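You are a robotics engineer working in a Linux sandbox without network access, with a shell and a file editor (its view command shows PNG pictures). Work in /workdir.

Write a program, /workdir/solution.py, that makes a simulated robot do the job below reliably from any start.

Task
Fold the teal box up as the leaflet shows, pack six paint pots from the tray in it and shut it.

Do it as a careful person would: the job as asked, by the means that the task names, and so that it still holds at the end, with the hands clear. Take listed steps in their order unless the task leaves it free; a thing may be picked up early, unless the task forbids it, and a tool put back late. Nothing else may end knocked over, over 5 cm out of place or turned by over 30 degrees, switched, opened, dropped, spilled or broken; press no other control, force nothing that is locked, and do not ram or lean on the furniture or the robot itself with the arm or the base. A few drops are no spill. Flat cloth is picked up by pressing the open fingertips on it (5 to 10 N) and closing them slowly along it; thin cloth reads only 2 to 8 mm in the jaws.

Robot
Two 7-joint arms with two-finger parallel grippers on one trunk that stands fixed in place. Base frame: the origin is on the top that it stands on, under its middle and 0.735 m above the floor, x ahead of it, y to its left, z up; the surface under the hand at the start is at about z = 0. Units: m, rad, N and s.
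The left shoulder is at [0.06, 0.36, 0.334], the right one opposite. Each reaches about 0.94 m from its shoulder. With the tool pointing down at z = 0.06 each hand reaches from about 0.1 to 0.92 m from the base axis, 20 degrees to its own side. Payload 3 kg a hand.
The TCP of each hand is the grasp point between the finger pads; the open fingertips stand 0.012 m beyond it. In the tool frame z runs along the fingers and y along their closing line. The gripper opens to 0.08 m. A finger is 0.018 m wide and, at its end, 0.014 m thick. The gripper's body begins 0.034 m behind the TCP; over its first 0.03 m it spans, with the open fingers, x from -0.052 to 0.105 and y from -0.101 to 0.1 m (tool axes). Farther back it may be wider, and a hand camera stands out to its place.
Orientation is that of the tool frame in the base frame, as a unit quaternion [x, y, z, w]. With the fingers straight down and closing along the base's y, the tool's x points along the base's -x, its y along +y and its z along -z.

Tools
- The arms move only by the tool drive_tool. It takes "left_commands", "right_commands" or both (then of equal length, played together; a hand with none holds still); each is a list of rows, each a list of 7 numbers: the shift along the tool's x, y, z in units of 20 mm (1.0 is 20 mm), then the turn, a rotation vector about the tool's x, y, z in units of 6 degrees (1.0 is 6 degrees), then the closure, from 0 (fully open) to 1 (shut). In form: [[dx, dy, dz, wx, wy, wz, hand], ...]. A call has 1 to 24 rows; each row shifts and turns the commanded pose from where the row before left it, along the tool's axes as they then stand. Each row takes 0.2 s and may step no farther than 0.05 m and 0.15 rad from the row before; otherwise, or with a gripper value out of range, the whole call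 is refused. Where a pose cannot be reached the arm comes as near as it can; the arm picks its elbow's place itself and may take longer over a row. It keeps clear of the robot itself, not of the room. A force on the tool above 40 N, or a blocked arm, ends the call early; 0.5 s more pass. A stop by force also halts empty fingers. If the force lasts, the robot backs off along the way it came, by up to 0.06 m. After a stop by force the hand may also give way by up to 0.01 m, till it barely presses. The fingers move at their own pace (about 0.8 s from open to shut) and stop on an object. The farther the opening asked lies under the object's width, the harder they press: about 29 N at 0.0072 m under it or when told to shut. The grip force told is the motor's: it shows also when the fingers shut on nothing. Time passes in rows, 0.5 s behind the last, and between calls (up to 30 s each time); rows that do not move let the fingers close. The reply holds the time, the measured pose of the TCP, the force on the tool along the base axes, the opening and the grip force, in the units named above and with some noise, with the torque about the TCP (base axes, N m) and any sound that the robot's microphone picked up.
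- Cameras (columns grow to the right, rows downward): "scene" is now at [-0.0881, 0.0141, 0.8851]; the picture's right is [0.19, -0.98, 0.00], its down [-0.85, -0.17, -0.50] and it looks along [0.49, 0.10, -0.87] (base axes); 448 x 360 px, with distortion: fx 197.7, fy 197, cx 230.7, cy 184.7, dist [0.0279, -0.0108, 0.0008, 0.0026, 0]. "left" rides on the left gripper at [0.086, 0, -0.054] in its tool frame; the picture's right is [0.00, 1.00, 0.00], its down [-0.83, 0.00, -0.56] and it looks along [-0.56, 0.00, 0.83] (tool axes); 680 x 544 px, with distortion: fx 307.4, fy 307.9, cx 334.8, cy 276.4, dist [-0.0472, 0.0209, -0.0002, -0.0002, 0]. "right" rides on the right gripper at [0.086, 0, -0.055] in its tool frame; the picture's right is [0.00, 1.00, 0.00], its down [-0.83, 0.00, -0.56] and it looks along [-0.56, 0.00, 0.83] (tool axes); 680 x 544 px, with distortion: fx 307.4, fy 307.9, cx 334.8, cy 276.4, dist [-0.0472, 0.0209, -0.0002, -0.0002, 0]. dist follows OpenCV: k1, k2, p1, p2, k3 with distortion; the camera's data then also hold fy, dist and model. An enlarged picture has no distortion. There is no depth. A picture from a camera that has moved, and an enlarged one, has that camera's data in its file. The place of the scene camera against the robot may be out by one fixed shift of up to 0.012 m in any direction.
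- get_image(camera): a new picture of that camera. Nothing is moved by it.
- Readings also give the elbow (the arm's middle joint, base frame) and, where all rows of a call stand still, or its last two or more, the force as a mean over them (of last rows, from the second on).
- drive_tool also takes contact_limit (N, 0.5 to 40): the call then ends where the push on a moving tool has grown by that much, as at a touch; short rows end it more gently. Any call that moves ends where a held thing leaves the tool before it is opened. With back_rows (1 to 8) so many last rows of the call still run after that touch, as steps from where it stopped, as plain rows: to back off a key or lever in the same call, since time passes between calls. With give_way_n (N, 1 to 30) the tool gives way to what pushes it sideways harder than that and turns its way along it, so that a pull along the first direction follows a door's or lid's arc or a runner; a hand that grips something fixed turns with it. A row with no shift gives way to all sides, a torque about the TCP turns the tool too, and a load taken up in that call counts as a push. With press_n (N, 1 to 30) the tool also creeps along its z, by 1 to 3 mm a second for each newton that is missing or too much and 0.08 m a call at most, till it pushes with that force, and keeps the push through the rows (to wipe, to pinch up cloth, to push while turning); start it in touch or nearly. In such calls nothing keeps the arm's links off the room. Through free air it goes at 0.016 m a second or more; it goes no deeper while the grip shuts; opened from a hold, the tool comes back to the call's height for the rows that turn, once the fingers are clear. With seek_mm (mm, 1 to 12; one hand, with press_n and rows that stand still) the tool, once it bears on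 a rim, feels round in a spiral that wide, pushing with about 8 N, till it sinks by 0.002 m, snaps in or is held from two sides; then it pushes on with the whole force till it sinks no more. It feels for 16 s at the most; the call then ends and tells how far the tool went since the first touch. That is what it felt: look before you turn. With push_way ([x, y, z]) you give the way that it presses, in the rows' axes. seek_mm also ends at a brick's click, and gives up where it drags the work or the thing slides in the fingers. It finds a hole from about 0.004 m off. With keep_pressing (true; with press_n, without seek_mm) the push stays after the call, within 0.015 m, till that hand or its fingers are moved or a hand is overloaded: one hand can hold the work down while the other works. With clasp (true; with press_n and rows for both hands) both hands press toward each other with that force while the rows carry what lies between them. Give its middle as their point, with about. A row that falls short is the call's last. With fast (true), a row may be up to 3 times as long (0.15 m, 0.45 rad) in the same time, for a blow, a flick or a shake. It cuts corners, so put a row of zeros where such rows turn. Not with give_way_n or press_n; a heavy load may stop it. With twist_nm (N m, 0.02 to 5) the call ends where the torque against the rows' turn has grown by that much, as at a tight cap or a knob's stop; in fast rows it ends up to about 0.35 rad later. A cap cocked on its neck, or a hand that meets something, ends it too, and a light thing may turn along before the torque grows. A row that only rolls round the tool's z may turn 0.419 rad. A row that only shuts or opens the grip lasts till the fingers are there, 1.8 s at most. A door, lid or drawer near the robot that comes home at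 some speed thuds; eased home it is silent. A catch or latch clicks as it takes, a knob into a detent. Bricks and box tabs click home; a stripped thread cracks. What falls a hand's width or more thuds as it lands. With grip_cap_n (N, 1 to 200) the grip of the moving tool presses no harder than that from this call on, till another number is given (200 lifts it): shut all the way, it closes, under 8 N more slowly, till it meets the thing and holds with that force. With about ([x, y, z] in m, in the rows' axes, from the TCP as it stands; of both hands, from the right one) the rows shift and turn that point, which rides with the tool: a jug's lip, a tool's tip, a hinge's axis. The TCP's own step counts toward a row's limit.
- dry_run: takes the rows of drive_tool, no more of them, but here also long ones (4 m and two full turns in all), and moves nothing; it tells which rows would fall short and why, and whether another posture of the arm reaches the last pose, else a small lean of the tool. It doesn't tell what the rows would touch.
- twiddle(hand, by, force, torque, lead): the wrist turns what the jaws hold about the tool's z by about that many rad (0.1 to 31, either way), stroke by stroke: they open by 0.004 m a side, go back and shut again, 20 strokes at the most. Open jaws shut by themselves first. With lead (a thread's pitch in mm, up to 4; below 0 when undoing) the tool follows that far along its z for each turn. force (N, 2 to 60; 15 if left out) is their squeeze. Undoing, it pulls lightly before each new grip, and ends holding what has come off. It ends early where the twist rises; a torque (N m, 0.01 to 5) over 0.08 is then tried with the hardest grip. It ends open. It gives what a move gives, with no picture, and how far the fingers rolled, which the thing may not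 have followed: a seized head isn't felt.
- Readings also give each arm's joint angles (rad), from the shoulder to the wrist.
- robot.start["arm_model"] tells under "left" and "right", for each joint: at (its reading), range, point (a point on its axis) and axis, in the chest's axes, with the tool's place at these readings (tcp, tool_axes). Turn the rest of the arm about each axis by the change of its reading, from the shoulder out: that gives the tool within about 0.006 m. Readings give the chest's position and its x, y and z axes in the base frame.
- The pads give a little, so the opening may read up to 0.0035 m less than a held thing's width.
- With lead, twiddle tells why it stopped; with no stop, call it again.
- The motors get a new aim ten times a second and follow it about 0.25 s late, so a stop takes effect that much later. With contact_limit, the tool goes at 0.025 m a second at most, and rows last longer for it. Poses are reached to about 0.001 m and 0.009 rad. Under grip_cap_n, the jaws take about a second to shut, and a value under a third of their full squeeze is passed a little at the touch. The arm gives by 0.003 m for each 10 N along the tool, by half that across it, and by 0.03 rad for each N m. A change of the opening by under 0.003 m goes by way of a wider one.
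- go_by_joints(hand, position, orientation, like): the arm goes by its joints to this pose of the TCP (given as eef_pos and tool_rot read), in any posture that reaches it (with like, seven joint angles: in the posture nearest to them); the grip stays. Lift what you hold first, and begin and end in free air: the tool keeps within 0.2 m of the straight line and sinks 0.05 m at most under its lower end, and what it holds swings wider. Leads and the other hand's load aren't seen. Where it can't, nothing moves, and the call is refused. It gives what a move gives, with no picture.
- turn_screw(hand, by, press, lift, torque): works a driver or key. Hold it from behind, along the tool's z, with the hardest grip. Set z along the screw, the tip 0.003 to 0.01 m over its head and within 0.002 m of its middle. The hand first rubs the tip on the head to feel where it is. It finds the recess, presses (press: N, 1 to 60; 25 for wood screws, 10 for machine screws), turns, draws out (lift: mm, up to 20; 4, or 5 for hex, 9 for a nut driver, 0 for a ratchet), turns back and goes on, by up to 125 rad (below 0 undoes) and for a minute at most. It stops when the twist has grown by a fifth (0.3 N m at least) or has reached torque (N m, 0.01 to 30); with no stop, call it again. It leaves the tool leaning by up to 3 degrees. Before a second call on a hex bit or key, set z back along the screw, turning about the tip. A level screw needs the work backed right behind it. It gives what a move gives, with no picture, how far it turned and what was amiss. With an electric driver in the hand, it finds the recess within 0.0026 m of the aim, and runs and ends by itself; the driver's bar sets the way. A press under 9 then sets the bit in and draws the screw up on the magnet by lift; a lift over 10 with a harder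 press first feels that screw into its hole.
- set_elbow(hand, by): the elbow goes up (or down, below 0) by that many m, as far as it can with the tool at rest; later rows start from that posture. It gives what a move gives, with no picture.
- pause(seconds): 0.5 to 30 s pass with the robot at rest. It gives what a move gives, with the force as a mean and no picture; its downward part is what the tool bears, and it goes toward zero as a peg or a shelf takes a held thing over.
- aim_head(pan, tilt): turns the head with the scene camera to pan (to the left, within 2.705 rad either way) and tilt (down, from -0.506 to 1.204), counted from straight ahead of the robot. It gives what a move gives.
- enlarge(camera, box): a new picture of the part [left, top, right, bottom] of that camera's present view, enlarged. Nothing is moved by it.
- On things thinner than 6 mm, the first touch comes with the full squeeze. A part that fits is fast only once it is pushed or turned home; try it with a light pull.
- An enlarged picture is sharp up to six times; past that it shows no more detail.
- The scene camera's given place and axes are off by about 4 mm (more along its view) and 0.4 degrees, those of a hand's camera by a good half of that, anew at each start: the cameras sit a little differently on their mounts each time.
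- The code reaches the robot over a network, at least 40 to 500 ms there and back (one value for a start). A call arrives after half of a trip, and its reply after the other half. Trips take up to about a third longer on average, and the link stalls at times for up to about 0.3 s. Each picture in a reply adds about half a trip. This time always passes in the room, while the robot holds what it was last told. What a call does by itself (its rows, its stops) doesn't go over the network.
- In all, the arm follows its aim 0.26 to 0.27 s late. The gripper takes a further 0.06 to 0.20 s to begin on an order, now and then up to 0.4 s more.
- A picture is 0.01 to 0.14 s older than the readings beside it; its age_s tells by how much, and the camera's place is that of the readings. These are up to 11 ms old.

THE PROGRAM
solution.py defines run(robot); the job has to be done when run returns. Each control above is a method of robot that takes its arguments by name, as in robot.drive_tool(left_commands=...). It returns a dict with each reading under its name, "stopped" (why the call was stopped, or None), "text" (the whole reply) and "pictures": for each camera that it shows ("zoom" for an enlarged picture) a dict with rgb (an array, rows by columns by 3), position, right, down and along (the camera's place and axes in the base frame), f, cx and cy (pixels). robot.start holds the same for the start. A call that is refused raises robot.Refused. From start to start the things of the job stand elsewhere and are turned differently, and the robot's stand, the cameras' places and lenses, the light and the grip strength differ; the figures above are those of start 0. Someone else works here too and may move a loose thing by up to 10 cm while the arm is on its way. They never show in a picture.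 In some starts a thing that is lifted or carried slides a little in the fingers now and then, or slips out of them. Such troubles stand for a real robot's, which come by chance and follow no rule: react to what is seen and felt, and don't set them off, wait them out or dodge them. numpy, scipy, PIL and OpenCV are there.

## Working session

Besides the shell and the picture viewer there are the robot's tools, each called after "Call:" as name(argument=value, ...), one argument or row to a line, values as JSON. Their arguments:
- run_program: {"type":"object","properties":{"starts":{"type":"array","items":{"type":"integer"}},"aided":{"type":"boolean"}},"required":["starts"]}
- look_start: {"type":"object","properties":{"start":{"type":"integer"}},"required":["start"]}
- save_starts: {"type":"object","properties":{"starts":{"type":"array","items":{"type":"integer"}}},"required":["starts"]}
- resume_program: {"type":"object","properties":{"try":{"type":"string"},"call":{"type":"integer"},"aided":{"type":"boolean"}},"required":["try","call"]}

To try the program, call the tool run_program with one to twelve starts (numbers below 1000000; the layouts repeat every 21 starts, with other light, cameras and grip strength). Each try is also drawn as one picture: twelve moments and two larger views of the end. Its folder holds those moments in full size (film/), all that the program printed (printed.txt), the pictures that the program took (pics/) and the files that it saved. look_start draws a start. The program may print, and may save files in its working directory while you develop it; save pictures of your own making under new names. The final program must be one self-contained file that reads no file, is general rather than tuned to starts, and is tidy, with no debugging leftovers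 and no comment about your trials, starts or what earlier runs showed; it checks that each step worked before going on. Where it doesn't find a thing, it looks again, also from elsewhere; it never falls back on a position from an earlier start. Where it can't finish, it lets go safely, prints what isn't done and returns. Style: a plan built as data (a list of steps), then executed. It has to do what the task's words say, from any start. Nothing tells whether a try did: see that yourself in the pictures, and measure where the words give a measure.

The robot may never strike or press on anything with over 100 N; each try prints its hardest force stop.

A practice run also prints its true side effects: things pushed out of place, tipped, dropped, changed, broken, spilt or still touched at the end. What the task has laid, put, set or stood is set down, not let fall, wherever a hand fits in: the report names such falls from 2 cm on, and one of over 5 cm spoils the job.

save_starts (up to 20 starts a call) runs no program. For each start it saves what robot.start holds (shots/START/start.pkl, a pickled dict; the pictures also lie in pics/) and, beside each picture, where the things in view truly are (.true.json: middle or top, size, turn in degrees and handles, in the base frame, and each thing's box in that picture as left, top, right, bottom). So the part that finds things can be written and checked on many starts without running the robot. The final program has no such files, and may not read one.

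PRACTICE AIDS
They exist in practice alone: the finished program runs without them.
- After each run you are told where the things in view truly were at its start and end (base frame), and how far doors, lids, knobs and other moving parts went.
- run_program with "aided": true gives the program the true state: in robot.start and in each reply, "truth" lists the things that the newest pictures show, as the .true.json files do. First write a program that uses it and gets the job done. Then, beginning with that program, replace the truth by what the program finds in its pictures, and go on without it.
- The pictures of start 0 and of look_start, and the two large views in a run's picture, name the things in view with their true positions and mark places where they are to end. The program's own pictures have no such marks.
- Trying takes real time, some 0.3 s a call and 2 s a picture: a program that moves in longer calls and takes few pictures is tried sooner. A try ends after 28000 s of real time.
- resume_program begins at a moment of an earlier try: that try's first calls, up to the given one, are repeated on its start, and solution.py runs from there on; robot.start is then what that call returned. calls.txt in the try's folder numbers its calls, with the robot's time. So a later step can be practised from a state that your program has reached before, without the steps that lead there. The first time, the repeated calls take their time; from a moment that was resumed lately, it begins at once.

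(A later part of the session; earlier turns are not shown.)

```bash
cd /workdir && cat src/50_rig.py src/60_planner.py
```

```text
# ---------------------------------------------------------------- driving the robot

class Rig:
    """Turns tool poses into the robot's rows, and keeps track of what each hand was last told."""

    def __init__(self, robot):
        self.robot, self.now, self.heard = robot, robot.start, ""
        self.aim = {hand: self.pose(hand) for hand in HANDS}
        self.gap = {hand: min(self.opening(hand), WIDE_OPEN) for hand in HANDS}

    def pose(self, hand):
        return np.array(self.now[hand + "_eef_pos"]), Rotation.from_quat(self.now[hand + "_tool_rot"]).as_matrix()

    def joints(self, hand):
        return np.array(self.now[hand + "_joint angles"])

    def force(self, hand):
        return np.array(self.now.get(hand + "_mean force", self.now[hand + "_force"]))

    def opening(self, hand):
        return self.now[hand + "_opening"] / MM

    def squeezes(self, hand):
        return self.opening(hand) > max(self.gap[hand], 0.5) + 1 and self.now[hand + "_grip_force"] > 5

    def take(self, reply, may_stop=False):
        self.now = reply
        self.heard += str(reply.get("heard", ""))
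        if reply["stopped"]:
            self.aim = {hand: self.pose(hand) for hand in HANDS}
            if not may_stop:
                raise Failed(reply["stopped"])

    def row(self, hand, shift=(0, 0, 0), rotation=(0, 0, 0)):
        closure = np.clip(1 - self.gap[hand] / WIDE_OPEN, 0, 1)
        return [float(v) for v in (*np.divide(shift, 0.02), *np.degrees(rotation) / 6, closure)]

    def send(self, hand, rows, may_stop=False, **options):
        for i in range(0, len(rows), 24):
            self.take(self.robot.drive_tool(**{hand + "_commands": rows[i:i + 24]}, **options),
                      may_stop or "contact_limit" in options)
            if self.now["stopped"]:
                return
        if "press_n" in options:
            self.aim[hand] = self.pose(hand)
        self.check_aim(hand)

    def drive(self, hand, ways, rest=0, **options):
        rows = []
        for way in ways:
            p, R = self.aim[hand]
            self.aim[hand], self.gap[hand] = (way.p, way.R), way.gap
            rotation = Rotation.from_matrix(R.T @ way.R).as_rotvec()
            n = int(np.ceil(max(length(way.p - p) / (0.2 * way.speed), length(rotation) / 0.12, 0.5)))
            rows += [self.row(hand, (way.p - p) / n @ R @ Rotation.from_rotvec(rotation * i / n).as_matrix(), rotation / n)
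                     for i in range(n)]
        try:
            self.send(hand, rows + [self.row(hand)] * rest, **options)
        except Failed as stop:
            if not (self.gap[hand] and "left the tool" in str(stop)):       # card may slide out of jaws that are ajar
                raise
            passed = np.argmin([length(way.p - self.aim[hand][0]) for way in ways])
            self.drive(hand, ways[passed + 1:] or ways[-1:], rest, **options)

    def reaches(self, plans):
        """Whether the robot agrees that each hand gets through its ways, one hand after the other."""
        rows = {hand + "_commands": [] for hand in plans}
        for hand, ways in plans.items():
            for (p, R, *_), way in zip([self.aim[hand]] + ways, ways):
                step = (way.p - p) @ R, Rotation.from_matrix(R.T @ way.R).as_rotvec()
                for each in plans:
                    rows[each + "_commands"].append(self.row(each, *step) if each == hand else self.row(each))
        misses = re.findall(r"short by ([\d.]+) m and ([\d.]+) rad", self.robot.dry_run(**rows)["text"])
        return all(float(metres) < 0.002 and float(radians) < 0.04 for metres, radians in misses)

    def shift(self, hand, by, speed=0.12, **options):
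        p, R = self.aim[hand]
        self.drive(hand, [Way(p + by, R, self.gap[hand], speed, None)], **options)

    def lift(self, hand, to):
        """Go straight up to a height from a pose in which the arm may be bent by its own push."""
        p, R = self.aim[hand]
        count = int(np.ceil((to - p[2]) / 0.024))
        if count > 0:
            self.take(self.robot.drive_tool(**{hand + "_commands": [self.row(hand, (to - p[2]) / count * UP @ R)] * count}))
            self.aim[hand] = self.pose(hand)

    def grip(self, hand, gap, **options):
        self.gap[hand] = gap
        self.send(hand, [self.row(hand)], **options)

    def downward(self, hand):
        return [float(v) for v in -UP @ self.aim[hand][1]]

    def press(self, hand, newtons):
        for may_stop in (True, True, False):
            self.send(hand, [self.row(hand)] * 3, may_stop, press_n=newtons, push_way=self.downward(hand), keep_pressing=True)
            if not self.now["stopped"]:
                return

    def bear(self, hand, gaps, newtons, shift=np.zeros(3), **options):
        """Keep a hard push on while the jaws go through some gaps. A stop by force only ends this one push."""
        rows = []
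        for self.gap[hand] in gaps:
            rows.append(self.row(hand, shift @ self.aim[hand][1] / len(gaps)))
        if newtons:
            options.update(press_n=newtons, keep_pressing=True)
        self.take(self.robot.drive_tool(**{hand + "_commands": rows}, **options), may_stop=True)
        self.aim[hand] = self.pose(hand)

    def swing(self, hand, arm, q):
        """Go to a posture by the joints; False if the robot will not."""
        (p,), (R,) = arm.tool_pose(q[None])
        try:
            self.take(self.robot.go_by_joints(hand=hand, position=p.tolist(), like=q.tolist(),
                                              orientation=Rotation.from_matrix(R).as_quat().tolist()))
        except self.robot.Refused:
            return False
        self.aim[hand] = p, R
        self.check_aim(hand)
        return True

    def check_aim(self, hand):
        if length(self.pose(hand)[0] - self.aim[hand][0]) > 0.014:
            self.aim[hand] = self.pose(hand)
            raise Failed(f"the {hand} hand fell short of its aim")


# ---------------------------------------------------------------- choosing postures and routes

PARKED = {"left": (0.36, 0.50, 0.31), "right": (0.36, -0.48, 0.31)}
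WRIST_BERTH, WRIST_FROM_BASE = 0.062, 0.25      # the robot keeps a wrist so far from the other arm and from its own base
PALM_FROM_BASE = 0.153                          # and a palm from the other base
FOLDED_ELBOW = 2.83                             # it does not go by its joints to a posture with the elbow bent more

# Lists of ways in the box's frame, from free air to free air, and whether the fingers may touch raised card on them.
Path = namedtuple("Path", "legs cost touches", defaults=(True,))
Option = namedtuple("Option", "cost hand path q")       # q: the joints at each way that names its folds


def key_ways(path):
    return [way for leg in path.legs for way in leg if way.folds]


def penalty(room, least, plenty):
    return np.where(room >= least, (np.maximum(plenty - room, 0) / (plenty - least)) ** 2, np.inf)


def blocks_room(p, R, blocks, points):
    """How far the blocks of a tool keep from points on the middle of a card, for each of several tool poses."""
    if not len(points):
        return np.ones(len(p))
    local = ((points - p[:, None]) @ R / MM).astype(np.float32)
    room = np.min([block_distance(local, low, high).min(1) for low, high in blocks.astype(np.float32)], axis=0)
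    return (room - CARD / 2) * MM


def unlike(options, tried):
    return [option for option in options if option.hand != tried.hand or length(option.q[0] - tried.q[0]) > 0.3]


class Planner:
    def __init__(self, arms, room, rng):
        self.arms, self.room, self.rng = arms, room, rng
        self.whim = 0                   # random cost added to each path, so that a new try goes another way
        self.radius = arms["left"].radius
        link = arms["left"].link
        self.inner, self.moving, self.outer = link < 3, link > 1, link > 4
        wrist = length(arms["left"].centre - arms["left"].points[4]) < 0.05
        self.wrist, self.palm = np.argmax(wrist), np.argmax(link == 6) + np.arange(1, 4)
        self.apart = np.add.outer(self.radius, self.radius) + WRIST_BERTH * (np.outer(wrist, link > 3) | np.outer(link > 3, wrist))
        self.parked = {}
        for hand in HANDS:
            q = arms[hand].postures(np.array([PARKED[hand]]), pointing_down(90)[None])[0]
            self.parked[hand] = q[np.argmin(abs(q[:, [0, 2, 4]]).sum(1))]

    def between(self, a, b):
        """Least gap between each set of balls in a and each set in b."""
        gaps = spatial.distance.cdist(a.reshape(-1, 3), b.reshape(-1, 3)).reshape(*a.shape[:2], *b.shape[:2])
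        return (gaps - self.apart[:, None]).min((1, 3))

    def berth(self, option, other):
        """How far an arm keeps, all along its path, from the other one in a given posture."""
        return self.between(self.arms[option.hand].balls(option.q), self.arms[OTHER[option.hand]].balls(other[None])).min()

    def hiders(self, joints, gaps, camera):
        """Balls, each as centre and radius, around all of the robot that can stand in a camera's way."""
        balls = [(0, 0, 0.04, 0.06), (0.045, 0, 0.085, 0.045)] + [(-0.015, 0, z, 0.035) for z in np.arange(0.1, 0.6, 0.04)]
        for hand, arm in self.arms.items():
            (p,), (R,) = arm.tool_pose(joints[hand][None])
            balls += [(*arm.points[0][:2], z, 0.075) for z in (0.04, 0.12, 0.2)]
            balls += [(*p + R @ (0, side * (gaps[hand] / 2 + y), z) * MM, radius * MM)
                      for side in (-1, 1) for y, z, radius in FINGER_BALLS]
            if hand == camera:
                balls += [(*p + R @ (0, y, -55) * MM, 0.029) for y in range(-100, 101, 20)]
            else:
                balls += list(np.column_stack([arm.balls(joints[hand][None])[0], 1.1 * arm.radius]))
        return np.array(balls)

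    def arm_rooms(self, hand, q):
        """How far the arm keeps from the room, from itself and from what the robot forbids."""
        balls = self.arms[hand].balls(q)
        room = (self.room.distance(balls[:, self.moving]) - self.radius[self.moving]).min(1)
        own = length(balls[:, self.outer, None] - balls[:, None, self.inner]) - self.radius[self.inner]
        wrist = length((balls[:, self.wrist] - self.arms[hand].points[0])[:, :2]) - WRIST_FROM_BASE
        palm = length((balls[:, self.palm] - self.arms[OTHER[hand]].points[0])[..., :2]).min(1) - PALM_FROM_BASE
        return [room, (own.min(2) - self.radius[self.outer]).min(1), wrist, palm]

    def strain(self, hand, q):
        arm = self.arms[hand]
        cost = penalty(arm.slack(q), 0.04, 0.3) + penalty(q[:, 3], 0.75, 1.2) + 0.08 * abs(q[:, 4]) + 0.03 * abs(q[:, 2])
        cost += penalty(length(np.sin(q[:, [1, 5]])), 0.12, 0.25)       # shoulder and wrist both straight
        good = np.isfinite(cost)
        cost[good] += penalty(np.min(self.arm_rooms(hand, q[good]), axis=0), 0.008, 0.045)
        return cost

    def hand_cost(self, box, ways, pots, touches):
        """What speaks against each of several tool poses, whichever arm takes it. All have the same folds."""
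        p, R, gap = (np.array(column) for column in list(zip(*ways))[:3])
        p, R = box.world(p), box.axes @ R
        points = np.concatenate([box.folded(folds).raised_points() for folds in ways[0].folds] + [pots])
        body = p[:, None] + corners(HAND_BLOCKS) * MM @ inverse(R)
        room = np.minimum(body[..., 2] - CARD * MM, self.room.tray_distance(body)).min(1)
        good = room > 0
        room[good] = np.minimum(room[good], blocks_room(p[good], R[good], HAND_BLOCKS, points))
        for width in np.unique(gap):
            good = (gap == width) & (room > 0)
            blocks = finger_blocks(width)
            tips = p[good, None] + corners(blocks) * MM @ inverse(R[good])
            room[good] = np.min([room[good], self.room.tray_distance(tips).min(1), self.room.distance(tips).min(1) - 0.003,
                                 blocks_room(p[good], R[good], blocks, pots if touches else points),
                                 np.maximum(TABLE_LEFT - tips[..., 1], tips[..., 2] - 0.01).min(1)], axis=0)
        return penalty(room, 0.0005, 0.008)

    def options(self, box, paths, hands=HANDS, spare=None):
        """The paths that a hand can follow, each in its best postures, cheapest first."""
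        keys = [key_ways(path) for path in paths]
        pots, keep = self.room.pot_points(spare), max(2, 300 // len(paths))
        base = np.zeros(len(paths))
        for ways in zip(*keys):
            alive = np.flatnonzero(np.isfinite(base))
            if len(alive):
                base[alive] = np.maximum(base[alive], self.hand_cost(box, [ways[i] for i in alive], pots, paths[0].touches))
        base += [path.cost + self.whim * self.rng.random() for path in paths]
        alive = np.flatnonzero(np.isfinite(base))
        P, R = (np.array([[way[k] for way in ways] for ways in keys]) for k in (0, 1))
        P, R, found = box.world(P), box.axes @ R, []
        for hand in hands:
            q, index = self.arms[hand].postures(P[alive, 0], R[alive, 0])
            index, cost = alive[index], np.where(q[:, 3] < FOLDED_ELBOW, self.strain(hand, q), np.inf)
            order = np.lexsort((cost, index))
            rank = np.arange(len(order)) - np.searchsorted(index[order], index[order])
            order = order[(rank < keep) & np.isfinite(cost[order])]
            Q, index, cost = [q[order]], index[order], cost[order]
            for t in range(1, P.shape[1]):
                Q.append(self.arms[hand].follow(np.where(np.isfinite(cost)[:, None], Q[-1], np.nan), P[index, t], R[index, t]))
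                cost = np.maximum(cost, self.strain(hand, Q[-1]))
            cost += 0.2 * np.ptp(np.array(Q)[..., 4], axis=0)
            found += [Option(c + base[i], hand, paths[i], q) for c, i, q in zip(cost, index, np.stack(Q, 1)) if c < np.inf]
        return sorted(found, key=lambda option: option.cost)

    def choices(self, box, works, holds=(), hands=HANDS, spare=None):
        """Ways to do a move, best first: its cost, the holding hand's option if there is one, the working hand's."""
        works = self.options(box, works, hands, spare)
        if holds and works:
            holds = self.options(box, holds, {OTHER[work.hand] for work in works})
            for least in (0.012, 0.016, 0.022, 0.03):
                cost, hold, work = self.pair(works, holds, least)
                if cost < np.inf:
                    yield cost, hold, work
                    works, holds = unlike(works, work), unlike(holds, hold)
        else:
            works = [work._replace(cost=work.cost + penalty(self.berth(work, self.parked[OTHER[work.hand]]), 0.008, 0.045))
                     for work in works[:500]]
            works = sorted((work for work in works if work.cost < np.inf), key=lambda work: work.cost)
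            for _ in range(6):
                if works:
                    yield works[0].cost, works[0]
                    works = unlike(works, works[0])

    def pair(self, works, holds, least):
        """The cheapest working and holding option whose arms keep so far apart."""
        bound, found = np.inf, (None, None)
        for hand in HANDS:
            theirs = [option for option in holds if option.hand != hand][:900]
            if not theirs:
                continue
            balls = self.arms[OTHER[hand]].balls(np.array([option.q[-1] for option in theirs]))
            for work in [option for option in works if option.hand == hand][:120]:
                cost, crowding = work.cost + np.array([option.cost for option in theirs]), np.zeros(len(theirs))
                for pose in self.arms[hand].balls(work.q)[::-1]:
                    alive = cost + crowding < bound
                    if alive.any():
                        crowding[alive] = np.maximum(crowding[alive], penalty(self.between(pose[None], balls[alive])[0], least, 0.045))
                best = np.argmin(cost + crowding)
                if cost[best] + crowding[best] < bound:
                    bound, found = cost[best] + crowding[best], (theirs[best], work)
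        return bound, *found

    def route(self, hand, start, goal, other, points, gap, direct):
        """Postures that lead from start to goal by straight joint moves, or None. other: the other arm's joints."""
        arm, other = self.arms[hand], self.arms[OTHER[hand]].balls(other[None])
        blocks = np.concatenate([HAND_BLOCKS, finger_blocks(gap), [[(-20, -20, 0), (20, 20, 30)]]])

        def rooms(q):
            p, R = arm.tool_pose(q)
            balls, body = arm.balls(q), p[:, None] + corners(blocks) * MM @ inverse(R)
            leaflet = np.minimum((self.room.leaflet_distance(balls) - self.radius).min(1), self.room.leaflet_distance(body).min(1))
            return np.column_stack([self.between(balls, other)[:, 0], leaflet - 0.015, body[..., 2].min(1) - 0.03,
                                    blocks_room(p, R, blocks, points), *self.arm_rooms(hand, q)])

        ends = rooms(np.array([start, goal]))
        least = np.minimum(ends.min(0) - 0.003, 0.022)
        if ends[1, 0] < 0.005:
            return None

        def clear(a, b):
            q = np.linspace(a, b, 3 + int(length(b - a) / 0.07))
            p = arm.tool_pose(q)[0]
            return (length(p - np.linspace(p[0], p[-1], len(p))).max() < 0.17 and p[:, 2].min() > p[[0, -1], 2].min() - 0.035
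                    and (rooms(q) > least).all())

        if direct and clear(start, goal):
            return [goal]
        p, R = arm.tool_pose(np.array([start, goal]))
        rng = self.rng
        end = rng.integers(2, size=80)
        lifted = arm.follow(np.array([start, goal])[end], p[end] + rng.uniform((-0.1, -0.15, 0), (0.1, 0.15, 0.2), (80, 3)), R[end])
        between = start + rng.uniform(0, 1, (400, 1)) * (goal - start) + rng.normal(0, 0.4, (400, 7))
        nodes = np.vstack([lifted, between])
        nodes = nodes[(arm.slack(nodes) > 0.08) & (nodes[:, 3] < FOLDED_ELBOW)]
        nodes = nodes[(rooms(nodes) > np.maximum(least, 0.01)).all(1) & (arm.tool_pose(nodes)[1][:, 2, 2] < -0.6)]
        nodes = np.vstack([start, goal, nodes[:150]])
        cost = spatial.distance.cdist(nodes, nodes) + 0.5
        cost[0, 1], checked = np.inf, set()
        for _ in range(300):
            before = csgraph.dijkstra(cost, indices=0, return_predecessors=True)[1]
            if before[1] < 0:
                break
            chain = [1]
            while chain[0]:
                chain.insert(0, before[chain[0]])
            for edge in zip(chain, chain[1:]):
                if edge not in checked and not clear(*nodes[list(edge)]):
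                    cost[edge] = np.inf
                    break
                checked.add(edge)
            else:
                return list(nodes[chain[1:]])
        return None
```

```bash
cd /workdir && cat src/80_job.py src/90_plan.py
```

```text
# ---------------------------------------------------------------- the job

HOLD_FORCE, DRAG_FORCE, LIGHT_FORCE, BRACE_FORCE = 25, 15, 15, 12
TRIES = 4
ARM_STIFFNESS = 2400                    # N/m
PRIED = 14                              # degrees from which a finger gets behind a panel
WORKBENCH = (0.18, -0.05, -130), (0.46, 0.34, 40)        # the range of places at which the box is worked on
BASE_AREA, FLAT_AREA = ((-68, -60), (68, 62)), ((-66, -170), (66, 258))


class Job:
    def __init__(self, robot):
        self.rig = Rig(robot)
        chest = np.array(robot.start["chest position"])
        self.arms = {hand: Arm(robot.start["arm_model"][hand], chest) for hand in HANDS}
        self.room = Room([arm.points[0] for arm in self.arms.values()])
        self.rng = np.random.default_rng(0)
        self.planner = Planner(self.arms, self.room, self.rng)
        self.box = None
        self.holding, self.hover = None, None       # the hand that holds the card down, and the height it came from
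        self.way_back = []                          # to where a pot in the jaws was taken

    def attempt(self, step):
        """Do a step; where it goes wrong, step back, look at everything anew and try again."""
        for tries in range(TRIES):
            self.planner.whim = 0.5 * tries
            try:
                if tries:
                    self.survey()
                getattr(self, step.action)(*step.args)
                return True
            except (Failed, self.rig.robot.Refused) as trouble:
                print(f"Trying to {step.title}: {trouble}")
        return False

    # ------------------------------------------------------------ getting the arms about

    def withdraw(self):
        """Let go of whatever the hands hold, a pot where it was taken, and bring both out of the way."""
        for hand in sorted(HANDS, key=lambda hand: hand == self.holding):
            if self.way_back and self.rig.squeezes(hand):
                self.rig.lift(hand, self.way_back[0].p[2])
                self.rig.drive(hand, self.way_back[:1])
                self.rig.drive(hand, self.way_back[1:], contact_limit=5)
                self.rig.grip(hand, self.rig.opening(hand) + 12)
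            elif CARD / 2 < self.rig.opening(hand) < 38:
                self.rig.grip(hand, min(4 * self.rig.opening(hand) + 12, 70), grip_cap_n=200)
            self.rig.lift(hand, 0.16 if self.box else PARKED[hand][2])
        self.holding, self.way_back = None, []
        if not self.travel([(hand, self.planner.parked[hand], 0) for hand in HANDS]):
            raise Failed("the arms find no way back")

    def obstacles(self):
        return np.vstack([self.room.pot_points()] + ([self.box.raised_points()] if self.box else []))

    def routes(self, legs, direct):
        """Routes for a series of (hand, joints, gap), one arm moving at a time; None if one of them is blocked."""
        q, found = {hand: self.rig.joints(hand) for hand in HANDS}, []
        for hand, goal, gap in legs:
            if length(goal - q[hand]) < 0.02:
                continue
            route = self.planner.route(hand, q[hand], goal, q[OTHER[hand]], self.obstacles(),
                                       max(gap, self.rig.gap[hand]), direct)
            if route is None:
                return None
            found += [(hand, via) for via in route]
            q[hand] = goal
        return found

    def travel(self, legs):
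        """Bring one arm or both to their postures, with the other out of the way first if need be."""
        asides = [[]] + [[(hand, self.planner.parked[hand], 0)] for hand in HANDS if not self.holding]
        refusals = 0
        for aside, order in itertools.product([[]] + asides, itertools.permutations(legs)):
            moves = self.routes(aside + list(order), direct=not refusals) if refusals < 3 else None
            if moves is not None:
                if all(self.rig.swing(hand, self.arms[hand], q) for hand, q in moves):
                    return True
                refusals += 1
        return False

    def begin(self, *options):
        legs = [(option.hand, option.q[0], option.path.legs[0][0].gap) for option in options]
        idle = OTHER[options[0].hand]
        if len(options) == 1 and self.planner.berth(options[0], self.rig.joints(idle)) < 0.04:
            legs.insert(0, (idle, self.planner.parked[idle], 0))
        plans = {option.hand: self.box.placed(key_ways(option.path)) for option in options}
        if not (self.travel(legs) and self.rig.reaches(plans)):
            return False
        for option in options:
            gap = option.path.legs[0][0].gap
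            if gap != self.rig.gap[option.hand]:
                self.rig.grip(option.hand, gap)
        return True

    def let_go(self):
        if self.holding:
            hand, self.holding = self.holding, None
            self.rig.lift(hand, self.hover)

    def better_place(self, works, holds=()):
        """The nearby place for the box at which a move is easiest."""
        boxes = [self.box.moved(place) for place in self.rng.uniform(*WORKBENCH, (1000, 3))]
        boxes = sorted((box for box in boxes if self.room.card_distance(box.points()[::3]).min() > 0.012), key=self.box.gone)
        few = [[paths[i] for i in self.rng.permutation(len(paths))[:count]] for paths, count in ((works, 50), (holds, 250))]
        least, best = np.inf, None
        for box in boxes:
            effort = 4 * self.box.gone(box)
            if effort > least - 0.7:
                break
            cost = effort + next(self.planner.choices(box, *few), [np.inf])[0]
            if cost < least:
                least, best = cost, box.place
        if best is None:
            raise Failed("the arms reach it nowhere")
        return best

    def take_up(self, works, holds=(), force=HOLD_FORCE):
        """Have one hand hold the card and the other stand at the start of a path. Gives that hand and the path's legs."""
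        for _, *options in self.planner.choices(self.box, works, holds):
            if self.begin(*options):
                self.check_unmoved()
                if holds:
                    down = options[0].path.legs[0]
                    self.holding, self.hover = options[0].hand, down[0].p[2] * MM
                    self.follow(self.holding, down, rest=1)
                    self.rig.press(self.holding, force)
                return options[-1].hand, options[-1].path.legs
        return None

    def ready(self, works, holds, force=HOLD_FORCE):
        """Take up a move, with the box moved first if the arms cannot do it where it lies."""
        for attempt in range(3):
            if attempt:
                self.move_box(self.better_place(works, holds))
            taken = self.take_up(works, holds, force)
            if taken:
                return taken
        raise Failed("it is out of the arms' reach")

    def follow(self, hand, ways, **options):
        self.rig.drive(hand, self.box.placed(ways), **options)

    def check_unmoved(self):
        planned = self.box
        self.look()
        if self.box.gone(planned) > 0.015:
            raise Failed("the box is not where it was")

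    def check_pinch(self, hand):
        if not CARD / 2 < self.rig.opening(hand) < 4 * CARD:
            raise Failed("the jaws do not hold the card")

    def check_fold(self, name, expected, least):
        self.let_go()
        self.box.folds[name] = expected
        self.look(name)
        if self.box.folds[name] < least:
            raise Failed(f"the {name} stands at only {self.box.folds[name]:.0f} degrees")

    def calibrate(self):
        """Views of the blank from several sides show how each camera really sits on its mount."""
        for hand, closing in itertools.product(HANDS, (0, 90, 180, 270)):
            for _, option in self.planner.choices(self.box, view_paths(closing), hands=[hand]):
                if self.begin(option):
                    self.look()
                    break

    # ------------------------------------------------------------ moving the box

    def bring(self, *place):
        self.move_box(self.room.settle(self.box.moved(place)))

    def move_box(self, goal):
        for _ in range(16):
            if self.box.gone(self.box.moved(goal)) < 0.015:
                return
            boxes = [self.box.moved(place) for place in self.room.slide(self.box, goal)]
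            if not any(move(boxes[:count]) for count in (None, 7, 4, 2) for move in (self.carry, self.drag)):
                raise Failed("neither hand can move the box")
            self.look()
        raise Failed("the box does not follow the hand")

    def drag(self, boxes):
        gone = np.cumsum([a.gone(b) for a, b in zip(boxes, boxes[1:])])
        boxes = boxes[:2 + np.searchsorted(gone, 0.9 * gone[-1] / np.ceil(gone[-1] / 0.17))]
        taken = self.take_up(drag_paths(boxes, self.rng))
        if taken:
            hand, (down, along, leave) = taken
            self.follow(hand, down, rest=1)
            self.rig.press(hand, DRAG_FORCE)
            self.follow(hand, along, may_stop=True, press_n=DRAG_FORCE, push_way=self.rig.downward(hand))
            self.box = min(boxes, key=lambda box: length(box.world(down[-1].p) - self.rig.pose(hand)[0]))
            self.rig.lift(hand, leave[0].p[2] * MM)
        return taken

    def carry(self, boxes):
        paths = carry_paths(boxes)
        taken = paths and self.take_up(paths)
        if taken:
            self.lead(taken[0], *taken[1])
            self.box = boxes[-1]
        return taken

    def lead(self, hand, down, along, leave):
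        """Pinch the card, take it along some ways and let it go."""
        self.follow(hand, down)
        self.rig.grip(hand, 0)
        self.check_pinch(hand)
        self.follow(hand, along, rest=1)
        self.check_pinch(hand)
        self.rig.grip(hand, leave[0].gap)
        self.follow(hand, leave)

    # ------------------------------------------------------------ folding

    def skim(self, hand, way):
        """Go down to just over the table in ever smaller steps, by what the arm reads."""
        for _ in range(4):
            miss = self.rig.pose(hand)[0][2] - way.p[2] * MM
            if -0.2 * MM < miss < 0.55 * MM:
                break
            self.rig.shift(hand, -0.8 * miss * UP, way.speed, rest=1)

    def pry(self, name, area):
        holds = hold_paths(area, [{name: 35}, {name: 65}], self.rng)
        hand, (down, low, bite, lift, leave) = self.ready(pry_paths(name), holds)
        self.follow(hand, down, rest=1)
        self.skim(hand, *low)
        self.follow(hand, bite, rest=2)
        self.follow(hand, lift + leave)
        self.check_fold(name, spring_back(55), PRIED)

    def fold_up(self, name, to, pry_area, sweep_area):
        if self.box.folds.get(name, 0) < PRIED:
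            self.pry(name, pry_area)
        holds = hold_paths(sweep_area, [{name: a} for a in np.linspace(self.box.folds[name], to, 6)], self.rng)
        hand, (down, fold, back, leave) = self.ready(sweep_paths(self.box, name, to), holds)
        self.follow(hand, down + fold, rest=2)
        self.follow(hand, back + leave)
        self.check_fold(name, spring_back(to), spring_back(to) - 10)

    def turn_ear(self, name):
        holds = hold_paths(FLAT_AREA, [{name: a} for a in range(0, 151, 30)], self.rng)
        hand, legs = self.ready(ear_paths(self.box, name), holds)
        self.lead(hand, *legs)
        self.check_fold(name, spring_back(EAR_TURN), 55)

    def raise_front(self):
        holds = hold_paths(((-50, 0), (50, 55)), [rolled(91, 10, 58)], self.rng)
        hand, (down, push, leave) = self.ready(front_paths(), holds)
        self.follow(hand, down + push, rest=2)
        self.follow(hand, leave)
        self.box.folds["inner wall"] = spring_back(65)
        self.check_fold("front wall", spring_back(91), 35)

    def roll_in(self):
        hand, (down, over, leave) = self.ready(roll_paths(), brace_paths(self.box), BRACE_FORCE)
        self.rig.heard = ""
        self.follow(hand, down + over[:-1])
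        self.follow(hand, over[-1:], rest=5, may_stop=True)
        self.rig.gap[self.holding] = 47
        for squeeze in (12, 16, 9, 20, 12, 16, 9, 12):
            if "click" not in self.rig.heard:
                self.rig.press(self.holding, BRACE_FORCE)
                self.seat_tabs(hand, squeeze)
        latched = "click" in self.rig.heard
        self.rig.grip(hand, 36 if latched else 70, grip_cap_n=200)
        self.rig.lift(hand, leave[0].p[2] * MM)
        if not latched:
            raise Failed("the tabs did not click into their slots")
        self.box.folds.update({name: 90 for name in PANELS if "side" in name or "front" in name}, **rolled(90, 88, 92))
        self.check_fold("front wall", 90, 80)

    def seat_tabs(self, hand, squeeze):
        """The jaws lightly squeeze the tabs over their slots, and the palm presses the wall down until they drop in."""
        inward = self.box.axes[:, 1]
        self.rig.bear(hand, [24] * 4, None, (20 - self.rig.opening(hand)) / 2 * MM * inward)
        self.rig.bear(hand, [24] * 7, None, (27.5 * MM - self.rig.pose(hand)[0][2]) * UP)
        self.rig.bear(hand, [0] * 10, None, -5 * MM * inward, grip_cap_n=squeeze)
        for newtons in (8, 8, 14, 20, 25, 30, 30):
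            ease = np.clip((self.rig.force(hand) @ inward + 1) / ARM_STIFFNESS, -3 * MM, 3 * MM)
            self.rig.bear(hand, [0] * 8, newtons, ease * inward)
        self.rig.bear(hand, [18] * 6, 28)
        self.rig.bear(hand, [18] * 6, 2)

    def clamp_ear(self, name):
        hand, (down, fold, leave) = self.ready(clamp_paths(name), hold_paths(BASE_AREA, AS_IT_IS, self.rng), LIGHT_FORCE)
        self.follow(hand, down + fold, rest=3)
        self.follow(hand, leave)
        self.check_fold(name, spring_back(170), 80)

    def raise_lid(self):
        holds = hold_paths(((-65, RIM_Y), (65, RIM_Y)), AS_IT_IS, self.rng, RIM_HEIGHT)
        hand, legs = self.ready(raise_paths(), holds, LIGHT_FORCE)
        self.lead(hand, *legs)
        self.check_fold("back wall", 22, 12)

    # ------------------------------------------------------------ packing and shutting

    def pack(self, count):
        """Put pots into the box until so many are in it."""
        self.look_at_pots()
        for _ in range(POTS):
            packed = [self.box.local(pot) for pot in self.room.pots if self.box.holds(pot)]
            if len(packed) >= count:
                return
            self.pack_one(next_spot(packed, self.rng))
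            self.look()
            self.look_at_pots()
        raise Failed("the pots do not stay in the box")

    def pack_one(self, spot):
        """Put a pot on a spot in the box. If no hand can, move a pot on the tray or else the box, so that one can."""
        goal, bearings = np.append(spot[:2], CARD + POT_HEIGHT), (spot[2], spot[2] + 180)
        loose = sorted((pot for pot in self.room.pots if not self.box.holds(pot)), key=lambda pot: length(pot - self.box.origin))
        if any(self.transfer(pot, goal, bearings) for pot in loose):
            return
        handy = self.room.handy_spot(self.box.origin, loose[0])
        if length(handy - loose[0]) < 0.03:
            self.move_box(self.better_place(pot_paths(goal, goal, bearings)))
        elif not self.transfer(loose[0], self.box.local(handy), range(0, 360, 90), (0, -14, 14, -27, 27)):
            raise Failed("no pot is within reach")

    def transfer(self, pot, goal, *manner):
        choices = self.planner.choices(self.box, pot_paths(self.box.local(pot), goal, *manner), spare=pot)
        option = next((option for _, option in choices if self.begin(option)), None)
        if not option:
            return False
        hand, (down, across, settle, leave) = option.hand, option.path.legs
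        down = self.box.placed(down + across[:1])
        self.check_unmoved()
        self.look_at_pots()
        shift = min((other - pot for other in self.room.pots), key=length)
        if length(shift) > 0.012:
            raise Failed("the pot is not where it was")
        hover, low, lifted = (way._replace(p=way.p + shift) for way in down)
        self.rig.drive(hand, [hover, low], rest=1)
        self.way_back = [way._replace(gap=0) for way in (lifted, low)]
        self.rig.grip(hand, 0)
        for ways in ([lifted], self.box.placed(across[1:])):
            self.check_pot(hand)
            self.rig.drive(hand, [way._replace(gap=0) for way in ways])
        self.check_pot(hand)
        self.follow(hand, [settle[0]._replace(gap=0)], contact_limit=5)
        self.rig.grip(hand, POT_RELEASE)
        self.way_back = []
        self.follow(hand, leave)
        self.moved_pot(pot + shift, self.box.world(goal))
        return True

    def moved_pot(self, old, new):
        self.room.pots = sorted(self.room.pots, key=lambda pot: length(pot - old))[1:] + [new]

    def check_pot(self, hand):
        if abs(self.rig.opening(hand) - 2 * POT_RADIUS) > 6:
            raise Failed("the jaws do not hold the pot")

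    def shut(self):
        hand, (down, over, tuck, shut, leave) = self.ready(shut_paths(self.box), steady_paths(self.rng), BRACE_FORCE)
        self.follow(hand, down + over)
        for way in tuck:
            self.follow(hand, [way])
        self.holding = None
        self.rig.shift(OTHER[hand], 0.012 * UP)
        self.rig.shift(OTHER[hand], -0.04 * self.rig.aim[OTHER[hand]][1][:, 2])
        self.follow(hand, shut, rest=1)
        self.rig.lift(hand, leave[0].p[2] * MM)
        self.box.folds.update({"back wall": 90, "lid flap": 90})
        self.check_fold("lid", 90, 84)


# ---------------------------------------------------------------- the plan

Step = namedtuple("Step", "title action args", defaults=((),))

PLAN = [
    Step("find the box, the pots and the leaflet", "survey"),
    Step("bring the blank within reach of both hands", "bring", (0.30, 0.19, -15)),
    Step("measure the blank from several sides", "calibrate"),
    Step("fold up the left side", "fold_up", ("left side", 142, ((-55, -35), (30, 35)), ((-20, -62), (65, 62)))),
    Step("fold up the right side", "fold_up", ("right side", 142, ((-30, -35), (55, 35)), ((-60, -62), (20, 62)))),
    Step("turn in the left front ear", "turn_ear", ("left front ear",)),
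    Step("turn in the right front ear", "turn_ear", ("right front ear",)),
    Step("bring the back ears and the front within reach", "bring", (0.355, 0.20, -2)),
    Step("turn in the left back ear", "turn_ear", ("left back ear",)),
    Step("turn in the right back ear", "turn_ear", ("right back ear",)),
    Step("lift the edge of the inner wall", "pry", ("inner wall", ((-40, -40), (40, 120)))),
    Step("raise the front wall", "raise_front"),
    Step("roll the inner wall over the ears and click its tabs in", "roll_in"),
    Step("bring the lid within reach", "bring", (0.225, 0.095, -42)),
    Step("fold up the right wing", "fold_up", ("right lid wing", 170, *[((-60, 150), (20, 250))] * 2)),
    Step("fold up the left wing", "fold_up", ("left lid wing", 170, *[((-20, 150), (60, 250))] * 2)),
    Step("fold up the flap", "fold_up", ("lid flap", 115, *[((-45, 135), (45, 225))] * 2)),
    Step("bring the box between the arms", "bring", (0.37, 0.12, -2)),
    Step("crease the left back ear", "clamp_ear", ("left back ear",)),
    Step("crease the right back ear", "clamp_ear", ("right back ear",)),
    Step("raise the back wall", "raise_lid"),
    *(Step(f"pack pot {count}", "pack", (count,)) for count in range(1, POTS + 1)),
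    Step("shut the lid", "shut"),
]
```

```bash
cd /workdir && cat dev/harness.py dev/env.py dev/v1.py dev/mk.py dev/mock.py dev/full.py dev/lg.sh
```

```text
# ---- dev harness
import pickle,os,time,traceback
np.set_printoptions(suppress=True,precision=3,linewidth=200)
MOM=False; _LOG=None; T0=time.time()
def log(*a):
    global _LOG
    if _LOG is None: _LOG=open('log.txt','w')
    print(*a,file=_LOG,flush=True)
SHORT={n:''.join(w[0] for w in n.split()).upper() for n in PANELS}; SHORT.update({'lid':'LID','lid flap':'FLAP'})
class Spy:
    def __init__(s,robot,start): s.r=robot; s.start=start; s.Refused=robot.Refused; s.n=N0; s.job=None
    def __getattr__(s,name):
        def call(**kw):
            s.n+=1; j=s.job
            try: r=getattr(s.r,name)(**kw)
            except s.Refused as e:
                pickle.dump((s.n,name,kw,str(e)),open('rec.pkl','ab')); log(s.n,'REFUSED',name,e); s.n-=1; raise
            pickle.dump((s.n,name,kw,{k:v for k,v in r.items() if k!='pictures'}),open('rec.pkl','ab'))
            if name=='dry_run' and 'short' in r['text']: log('   DRY',r['text'][:200])
            if name in('drive_tool','go_by_joints') and j and j.box:
                h=kw.get('hand') or ('left' if 'left_commands' in kw else 'right'); B=j.box.axes
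                f=lambda h:np.round(np.array(r.get(h+'_mean force',r[h+'_force']))@B,1)
                ex=[l for l in r['text'].split('\n') if not l.startswith(('time','left_','right_','chest','head','left joints','right joints','stops so'))]
                if name=='go_by_joints': log('%d t%.0f %s swing dq=%.2f'%(s.n,r['time'],h[0],abs(np.array(r[h+'_joint angles'])-kw['like']).max()),*ex)
                else: log('%d t%.0f %s'%(s.n,r['time'],h[0]),np.round(j.box.local(np.array(r[h+'_eef_pos'])),1),'F',f(h),'M',np.round(np.array(r.get(h+'_mean moment',r[h+'_moment']))@B,2) if MOM else '','o%.1f'%(r[h+'_opening']*1000),'h%.0f'%f(OTHER[h])[2],*ex)
            return r
        return call
def project_(p,P):
    d=np.asarray(P,float)-p['position']; z=d@p['along']
    return np.array([p['cx']+p['f']*(d@p['right'])/z,p['cy']+p['f']*(d@p['down'])/z])
class TruthJob(Job):
    def __init__(s,robot):
        st=dict(robot.start)
        if 'arm_model' not in st: st['arm_model']=MODEL
        if 'left_eef_pos' not in st: st.update(robot.pause(seconds=0.5))
        global STATE,N0
        if STATES: _,N0,STATE=min(STATES,key=lambda x:abs(x[0]-st['time']))
        s.spy=Spy(robot,st); super().__init__(s.spy); s.spy.job=s
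        s.box=None
        if STATE: s.box=Box(*STATE['place'],STATE['folds']); s.room.leaflet=np.array(STATE['leaflet']); s.room.tray=np.array(STATE['tray']); s.room.pots=[np.array(p) for p in STATE['pots']]; s.sp=s.spy.get_image(camera='scene')['pictures']['scene']
        else: fill_room(s.room,st['truth']); s.eat(st); s.sp=st['pictures']['scene']
    def eat(s,r):
        out=[]; T=r.get('truth') or []
        for t in T:
            if t['name']=='teal box': s.box=Box(*t['centre'][:2],t['yaw'],s.box.folds if s.box else {}); s.tilt=t['tilt']; out.append('')
        for t in T:
            if t['name'][9:] in PANELS and 'now' in t:
                n=t['name'][9:]; a=t['now'] if abs(t['now'])>1.5 else 0
                if abs(a-s.shown.get(n,0))>1.2: out.append('%s=%.0f'%(SHORT[n],a)); s.shown[n]=a
                s.box.folds[n]=a
        if out and out[0]=='':
            F=s.box.frames(); A=[np.zeros(3)]; B=[s.box.origin]
            for n,t in {t['name'][9:]:t for t in T if 'pivot' in t and t['name'][9:] in PANELS}.items():
                h=PANELS[n].hinge*((109.25/84,1,1) if 'ear' in n else 1); a=F[n][0]@h+F[n][1]
                if length((s.box.world(a)-t['pivot'])[:2])<0.004: A.append(a); B.append(t['pivot'])
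            p0=s.box.place
            s.box=s.box.moved(optimize.least_squares(lambda p:np.r_[(Box(*p).world(A)-B)[:,:2].ravel()/MM,p[2]-p0[2]],p0,x_scale=[MM,MM,1]).x)
            out[0]='@%s%s'%(np.round(s.box.place*(1000,1000,1)),' tilt%d'%s.tilt if s.tilt else '')
        for t in T:
            if t['name']=='paint pot':
                p=np.r_[t['centre'][:2],t['foot_top_z'][1]]; s.moved_pot(p,p)
                if t['tilt']>3: out.append('POT TILT %s %s'%(t['centre'],t['tilt']))
        if out and out!=[s.last]: log('    T',*out)
        s.last=out[0] if out else s.last
    shown={}; cams=HANDS; last=None
    npics=0
    def zoom(s,P,margin=0.04):
        uv=project_(s.sp,P); c=(uv.max(1)+uv.min(1))/2; w=max(np.ptp(uv[0])/2,np.ptp(uv[1])/1.6)+margin*230; w=max(w,38); c=np.clip(c,(w,.8*w),(448-w,360-.8*w))
        return s.spy.enlarge(camera='scene',box=[int(c[0]-w),int(c[1]-w*0.8),int(c[0]+w),int(c[1]+w*0.8)])
    def note(s,kind,rs,args=()):
        before=(s.box.place.copy(),dict(s.box.folds)); T=[t for r in rs for t in r.get('truth') or []]; s.eat({'truth':T})
        pickle.dump(dict(kind=kind,args=args,call=s.spy.n,pics=list(range(s.npics,s.npics+len(rs))),now={k:v for k,v in s.rig.now.items() if k not in('pictures','truth')},before=before,place=s.box.place,folds=dict(s.box.folds),truth=T,pots=list(s.room.pots),step=s.step),open('looks.pkl','ab')); s.npics+=len(rs)
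    step=-1
    def look(s,*a): s.note('box',[s.spy.get_image(camera=c) for c in s.cams]+[s.zoom(s.box.points())],a)
    def begin(s,*options):
        for o in options:
            w=o.path.legs[:2][-1][0]; R=w.R
            log('  opt %s c%.2f p%s cam%.0f lean%s gap%d'%(o.hand[0],o.cost,np.round(w.p[:2]),bearing(R[:,0]),np.round(np.degrees(-R[:2,2])),w.gap))
        return super().begin(*options)
    def mark(s,tag):
        log('==',tag,'call',s.spy.n,'real %.0f cpu %.0f'%(time.time()-T0,time.process_time()))
        with open('states.txt','a') as f: print(repr((s.spy.n,dict(place=s.box.place.tolist(),folds={k:float(v) for k,v in s.box.folds.items()},leaflet=s.room.leaflet.tolist(),tray=s.room.tray.tolist(),pots=[p.tolist() for p in s.room.pots]))),file=f)
    def survey(s):
        box=s.box
        if s.step==0: s.box=None
        s.withdraw(); s.box=box
        if s.step==0: s.rig.take(s.spy.aim_head(pan=0.3,tilt=1.1))
        r=s.spy.get_image(camera='scene'); s.sp=r['pictures']['scene']; pots=list(s.room.pots); tray=s.room.tray
        if sum(t['name']=='paint pot' for t in r['truth'])==6:
            fill_room(s.room,r['truth'])
            if s.step>20: s.room.tray=tray
        elif s.step==0: log('!! pots unseen')
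        L=s.room.leaflet
        s.note('survey',[r,s.zoom(np.array([(-0.15,-0.1,0),(0.55,0.55,0),(-0.15,0.55,0),(0.55,-0.1,0)]),0),s.zoom(np.r_[L[:2],0]+np.array([(x,y,z) for x in(-.21,.21) for y,z in((0,0),(.14,.265))])@turn(UP,L[2]).T,0.03),s.zoom(np.r_[s.room.tray[:2],0][None],0.2)])
    def steps(s,a,b=None):
        for s.step,st in list(enumerate(PLAN))[a:b]:
            assert s.attempt(st); s.mark('%d %s'%(s.step,st.title))
    def look_at_pots(s):
        s.note('pots',[s.zoom(np.r_[s.room.tray[:2],0][None],0.2)])
        log('   pots',np.round(s.box.local(np.array(s.room.pots))[:,:2]).tolist())
    def park(s): s.let_go(); assert s.travel([(h,s.planner.parked[h],0) for h in HANDS])
_print=print
def print(*a,**k):
    if not k: log('!!',*a)
    _print(*a,**k)
def run(robot):
    try: main(TruthJob(robot))
    except Exception: log(traceback.format_exc()[-500:])
import sys,glob,pickle,time,json,os
os.chdir('/workdir')
for f in sorted(glob.glob('/workdir/src/*.py')): exec(compile(open(f).read(),f,'exec'))
np.set_printoptions(suppress=True,precision=3,linewidth=200)
def start(i): return pickle.load(open(f'shots/{i}/start.pkl','rb'))
def things(i):
    T=[]
    for c in ('scene','left','right'):
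        for t in json.load(open(f'shots/{i}/pics/000_{c}.true.json'))['things']:
            if 'centre' in t and not any(u['name']==t['name'] and u['centre']==t['centre'] for u in T): T.append(t)
    return T
exec(open('dev/truthroom.py').read())
def world(i):
    s=start(i); arms={h:Arm(s['arm_model'][h],np.array([0,0,0.334])) for h in HANDS}
    room=Room([a.points[0] for a in arms.values()]); T=things(i); fill_room(room,T)
    t=[t for t in T if t['name']=='teal box'][0]
    return Planner(arms,room,np.random.default_rng(0)),Box(*t['centre'][:2],t['yaw'])
def recs(run):
    fh=open(glob.glob('runs/'+run+'*')[0]+'/rec.pkl','rb'); R={}
    while 1:
        try: n,name,kw,r=pickle.load(fh); R[n]=(name,kw,r)
        except EOFError: return R
def looks(run):
    fh=open(glob.glob('runs/'+run)[0]+'/looks.pkl','rb'); L=[]
    while 1:
        try: L.append(pickle.load(fh))
        except EOFError: return L
def picfiles(run): return sorted(glob.glob('runs/'+run+'/pics/*.png'),key=lambda f:int(os.path.basename(f).split('_')[0]))[3:]
def pic(f):
    p={k:np.array(v) if isinstance(v,list) else v for k,v in json.load(open(f[:-3]+'json')).items()}; p['rgb']=cv2.imread(f)[...,::-1].copy()
    c=os.path.basename(f)[:-4].split('_')[1]; return ('scene' if c=='zoom' else c),p
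def montage(ims,cols,w,out='my/m.jpg',labels=None,gamma=0.8):
    o=[]
    for i,im in enumerate(ims):
        im=cv2.resize(im,(w,int(w*0.8)),interpolation=cv2.INTER_AREA if im.shape[1]>w else cv2.INTER_CUBIC)
        if im.ndim==2: im=np.dstack([im]*3)
        im=(255*(im[...,::-1]/255.)**gamma).astype(np.uint8).copy()
        if labels: cv2.putText(im,str(labels[i]),(3,14),0,0.45,(0,255,255),1)
        o.append(im)
    while len(o)%cols: o.append(o[0]*0)
    cv2.imwrite(out,np.vstack([np.hstack(o[i:i+cols]) for i in range(0,len(o),cols)]),[1,88])
exec(open('/workdir/dev/env.py').read())
PL=world(0)[0]
def mkviews(l,F,eyes,which=None):
    V=[]
    for i in (l['pics'] if which is None else [l['pics'][k] for k in which]):
        c,p=pic(F[i]); n=l['now']
        V.append(View(c,p,eyes.mounts[CAMERAS.index(c)],PL.hiders({h:np.array(n[h+'_joint angles']) for h in HANDS},{h:n[h+'_opening']/MM for h in HANDS},c)))
    return V
def draw(s,k=1.5):
    out=[]
    for v,e in zip(s.views,s.edges):
        im=(v.rgb*(0.55+0.45*v.clear[...,None])).astype(np.uint8); z=900/im.shape[1]; im=cv2.resize(im,None,fx=z,fy=z,interpolation=cv2.INTER_CUBIC)
        for p,n,m in zip(e.pixels,e.normals,e.misses):
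            a=tuple(np.round((p+.5)*z-.5).astype(int)); cv2.circle(im,a,3,(255,255,0) if abs(m)<k else (255,0,255) if abs(m)<100 else (255,0,0),-1)
        out.append(im)
    return out
if __name__=='__main__' and len(sys.argv)>2:
    run=sys.argv[1]; L=looks(run); F=picfiles(run); eyes=Eyes(np.random.default_rng(0)); ims=[]
    for k in map(int,sys.argv[2:]):
        l=L[k]; t=time.time(); V=mkviews(l,F,eyes); t1=time.time()
        f=eyes.fit(Box(*l['place'],{n:a for n,a in l['folds'].items() if a}),V); s=f.sighting
        print(k,l['step'],'%.2f %.2f'%(t1-t,time.time()-t1),'agree %.2f n%d'%(s.agreement,len(s.met)),(s.box.place-l['place'])*(1000,1000,1),f.doubt[:3]*(1000,1000,1),{n:round(a-l['folds'][n]) for n,a in s.box.folds.items()}); eyes.learn(f); ims+=draw(s)
    montage(ims,3,620)
# usage: mk.py exp.py [run call]...
import sys,glob,pickle,os
os.chdir('/workdir')
s=''.join(open(f).read() for f in sorted(glob.glob('src/*.py')))
states=[]
for run,n0 in zip(sys.argv[2::2],sys.argv[3::2]):
    d=glob.glob('runs/'+run)[0]; n0=int(n0); S=dict(eval(l) for l in open(d+'/states.txt')); fh=open(d+'/rec.pkl','rb')
    while 1:
        try: n,name,kw,r=pickle.load(fh)
        except EOFError: break
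        if n>n0: break
        if isinstance(r,dict) and 'left_eef_pos' in r: t=r['time']
    states.append((t+3,n0,S[min(S,key=lambda k:abs(k-n0))])); print(run,n0,t)
s+='\nMODEL=%r\nSTATES=%r\nSTATE=None\nN0=0\n'%(pickle.load(open('shots/0/start.pkl','rb'))['arm_model'],states)
s+=open('dev/truthroom.py').read()+open('dev/harness.py').read()+open(sys.argv[1]).read()
compile(s,'solution','exec'); open('solution.py','w').write(s)
exec(open('/workdir/dev/env.py').read())
class Fake:
    class Refused(Exception): pass
    def __init__(s,i):
        s.start=start(i); s.arms={h:Arm(s.start['arm_model'][h],np.array([0,0,0.334])) for h in HANDS}
        s.q={h:np.array(s.start[h+'_joint angles']) for h in HANDS}; s.o={h:0.08 for h in HANDS}; s.t=0; s.n=0
        s.aim={h:[a[0] for a in s.arms[h].tool_pose(s.q[h][None])] for h in HANDS}
    def reply(s):
        r=dict(stopped=None,text='',time=s.t,heard='click'); s.n+=1
        for h in HANDS:
            p,R=s.aim[h]; r.update({h+'_eef_pos':p,h+'_tool_rot':Rotation.from_matrix(R).as_quat(),h+'_joint angles':s.q[h],h+'_opening':s.o[h],h+'_force':[0,0,0],h+'_grip_force':0})
        return r
    def drive_tool(s,**kw):
        for h in HANDS:
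            rows=kw.get(h+'_commands',[]); assert len(rows)<=24
            for i,r in enumerate(rows):
                p,R=s.aim[h]; assert length(np.array(r[:3]))<=2.5 and length(np.array(r[3:6]))<1.43
                s.aim[h]=p,R=p+R@r[:3]*0.02,R@Rotation.from_rotvec(np.array(r[3:6])*6,degrees=True).as_matrix(); s.o[h]=0.08*(1-r[6]); s.t+=0.2
                if i%3==2 or i==len(rows)-1:
                    s.q[h]=s.arms[h].follow(s.q[h][None],p[None],R[None])[0]; assert np.isfinite(s.q[h]).all()
                    if s.arms[h].slack(s.q[h])<-0.02: print('LIMIT',h,s.q[h]); Q=s.arms[h].postures(p[None],R[None])[0]; s.q[h]=Q[np.argmin(length(Q-s.q[h]))]
        s.t+=0.8; return s.reply()
    def dry_run(s,**kw):
        assert all(len(v)<=24 for v in kw.values()); return dict(text="")
    def go_by_joints(s,hand,position,orientation,like):
        s.t+=1.3+abs(s.q[hand]-like).max(); s.q[hand]=np.array(like); s.aim[hand]=np.array(position),Rotation.from_quat(orientation).as_matrix(); return s.reply()
class MockJob(Job):
    quiet=False
    def __init__(s,i):
        s.fake=Fake(i); super().__init__(s.fake); T=things(i); fill_room(s.room,T); t=[t for t in T if t['name']=='teal box'][0]; s.box=Box(*t['centre'][:2],t['yaw']); s.t0=time.time()
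    def look(s,*a,**k): pass
    look_at_pots=check_pinch=check_pot=look
    def survey(s): box=s.box; s.box=None; s.withdraw(); s.box=box
    def better_place(s,*a):
        p=super().better_place(*a); print('   BETTER',p); return p
    def drag(s,b): r=super().drag(b); print('   drag' if r else ' x',end=''); return r
    def carry(s,b): r=super().carry(b); print('   carry' if r else '',end=''); return r
    def steps(s,a,b=None):
        for k,st in list(enumerate(PLAN))[a:b]: getattr(s,st.action)(*st.args); s.mark('%d %s'%(k,st.title))
    def mark(s,tag): print('==',tag,'t=%.0f calls %d cpu %.0f'%(s.fake.t,s.fake.n,time.time()-s.t0),s.box.place,flush=True)
    def begin(s,*options):
        out=[]
        for o in options:
            w=o.path.legs[:2][-1][0]; R=w.R
            out.append(' %s c%.2f p%s cam%.0f lean%s gap%d'%(o.hand[0],o.cost,np.round(w.p[:2]),bearing(R[:,0]),np.round(np.degrees(-R[:2,2])),w.gap))
        ok=super().begin(*options)
        if not s.quiet: print(*out,'' if ok else 'NO ROUTE')
        return ok
    def rise(s):
        for h in HANDS:
            p,R=s.rig.aim[h]
            if p[2]<0.31: s.rig.shift(h,(0.31-p[2])*UP)
        s.park()
    def park(s): s.let_go(); assert s.travel([(h,s.planner.parked[h],0) for h in HANDS])
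log=print
if __name__=='__main__' and len(sys.argv)>2:
    exec(open(sys.argv[1]).read()); j=MockJob(int(sys.argv[2]))
    if len(sys.argv)>3:
        S=dict(eval(l) for l in open(glob.glob('runs/'+sys.argv[3]+'*')[0]+'/states.txt')); st=S[min(S,key=lambda k:abs(k-int(sys.argv[4])))]
        j.rise(); j.box=Box(*st['place'],st['folds']); j.room.pots=[np.array(p) for p in st['pots']]
    main(j)
def main(j):
    globals()['TRIES']=3
    j.steps(0); j.withdraw(); j.look()
#!/bin/bash
cd /workdir; d=$(ls -d runs/${1}* | tail -1); echo $d $(date +%T); cat $d/log.txt | grep -v 'swing dq=0.0[0-9]$' | grep -v '^ *[~^]*$' | grep -v '^ *T$' | sed "s/  */ /g; s/\[ /[/g; s/ \]/]/g; s/'//g; s/\. / /g; s/\.\]/]/g" | cut -c1-260
```

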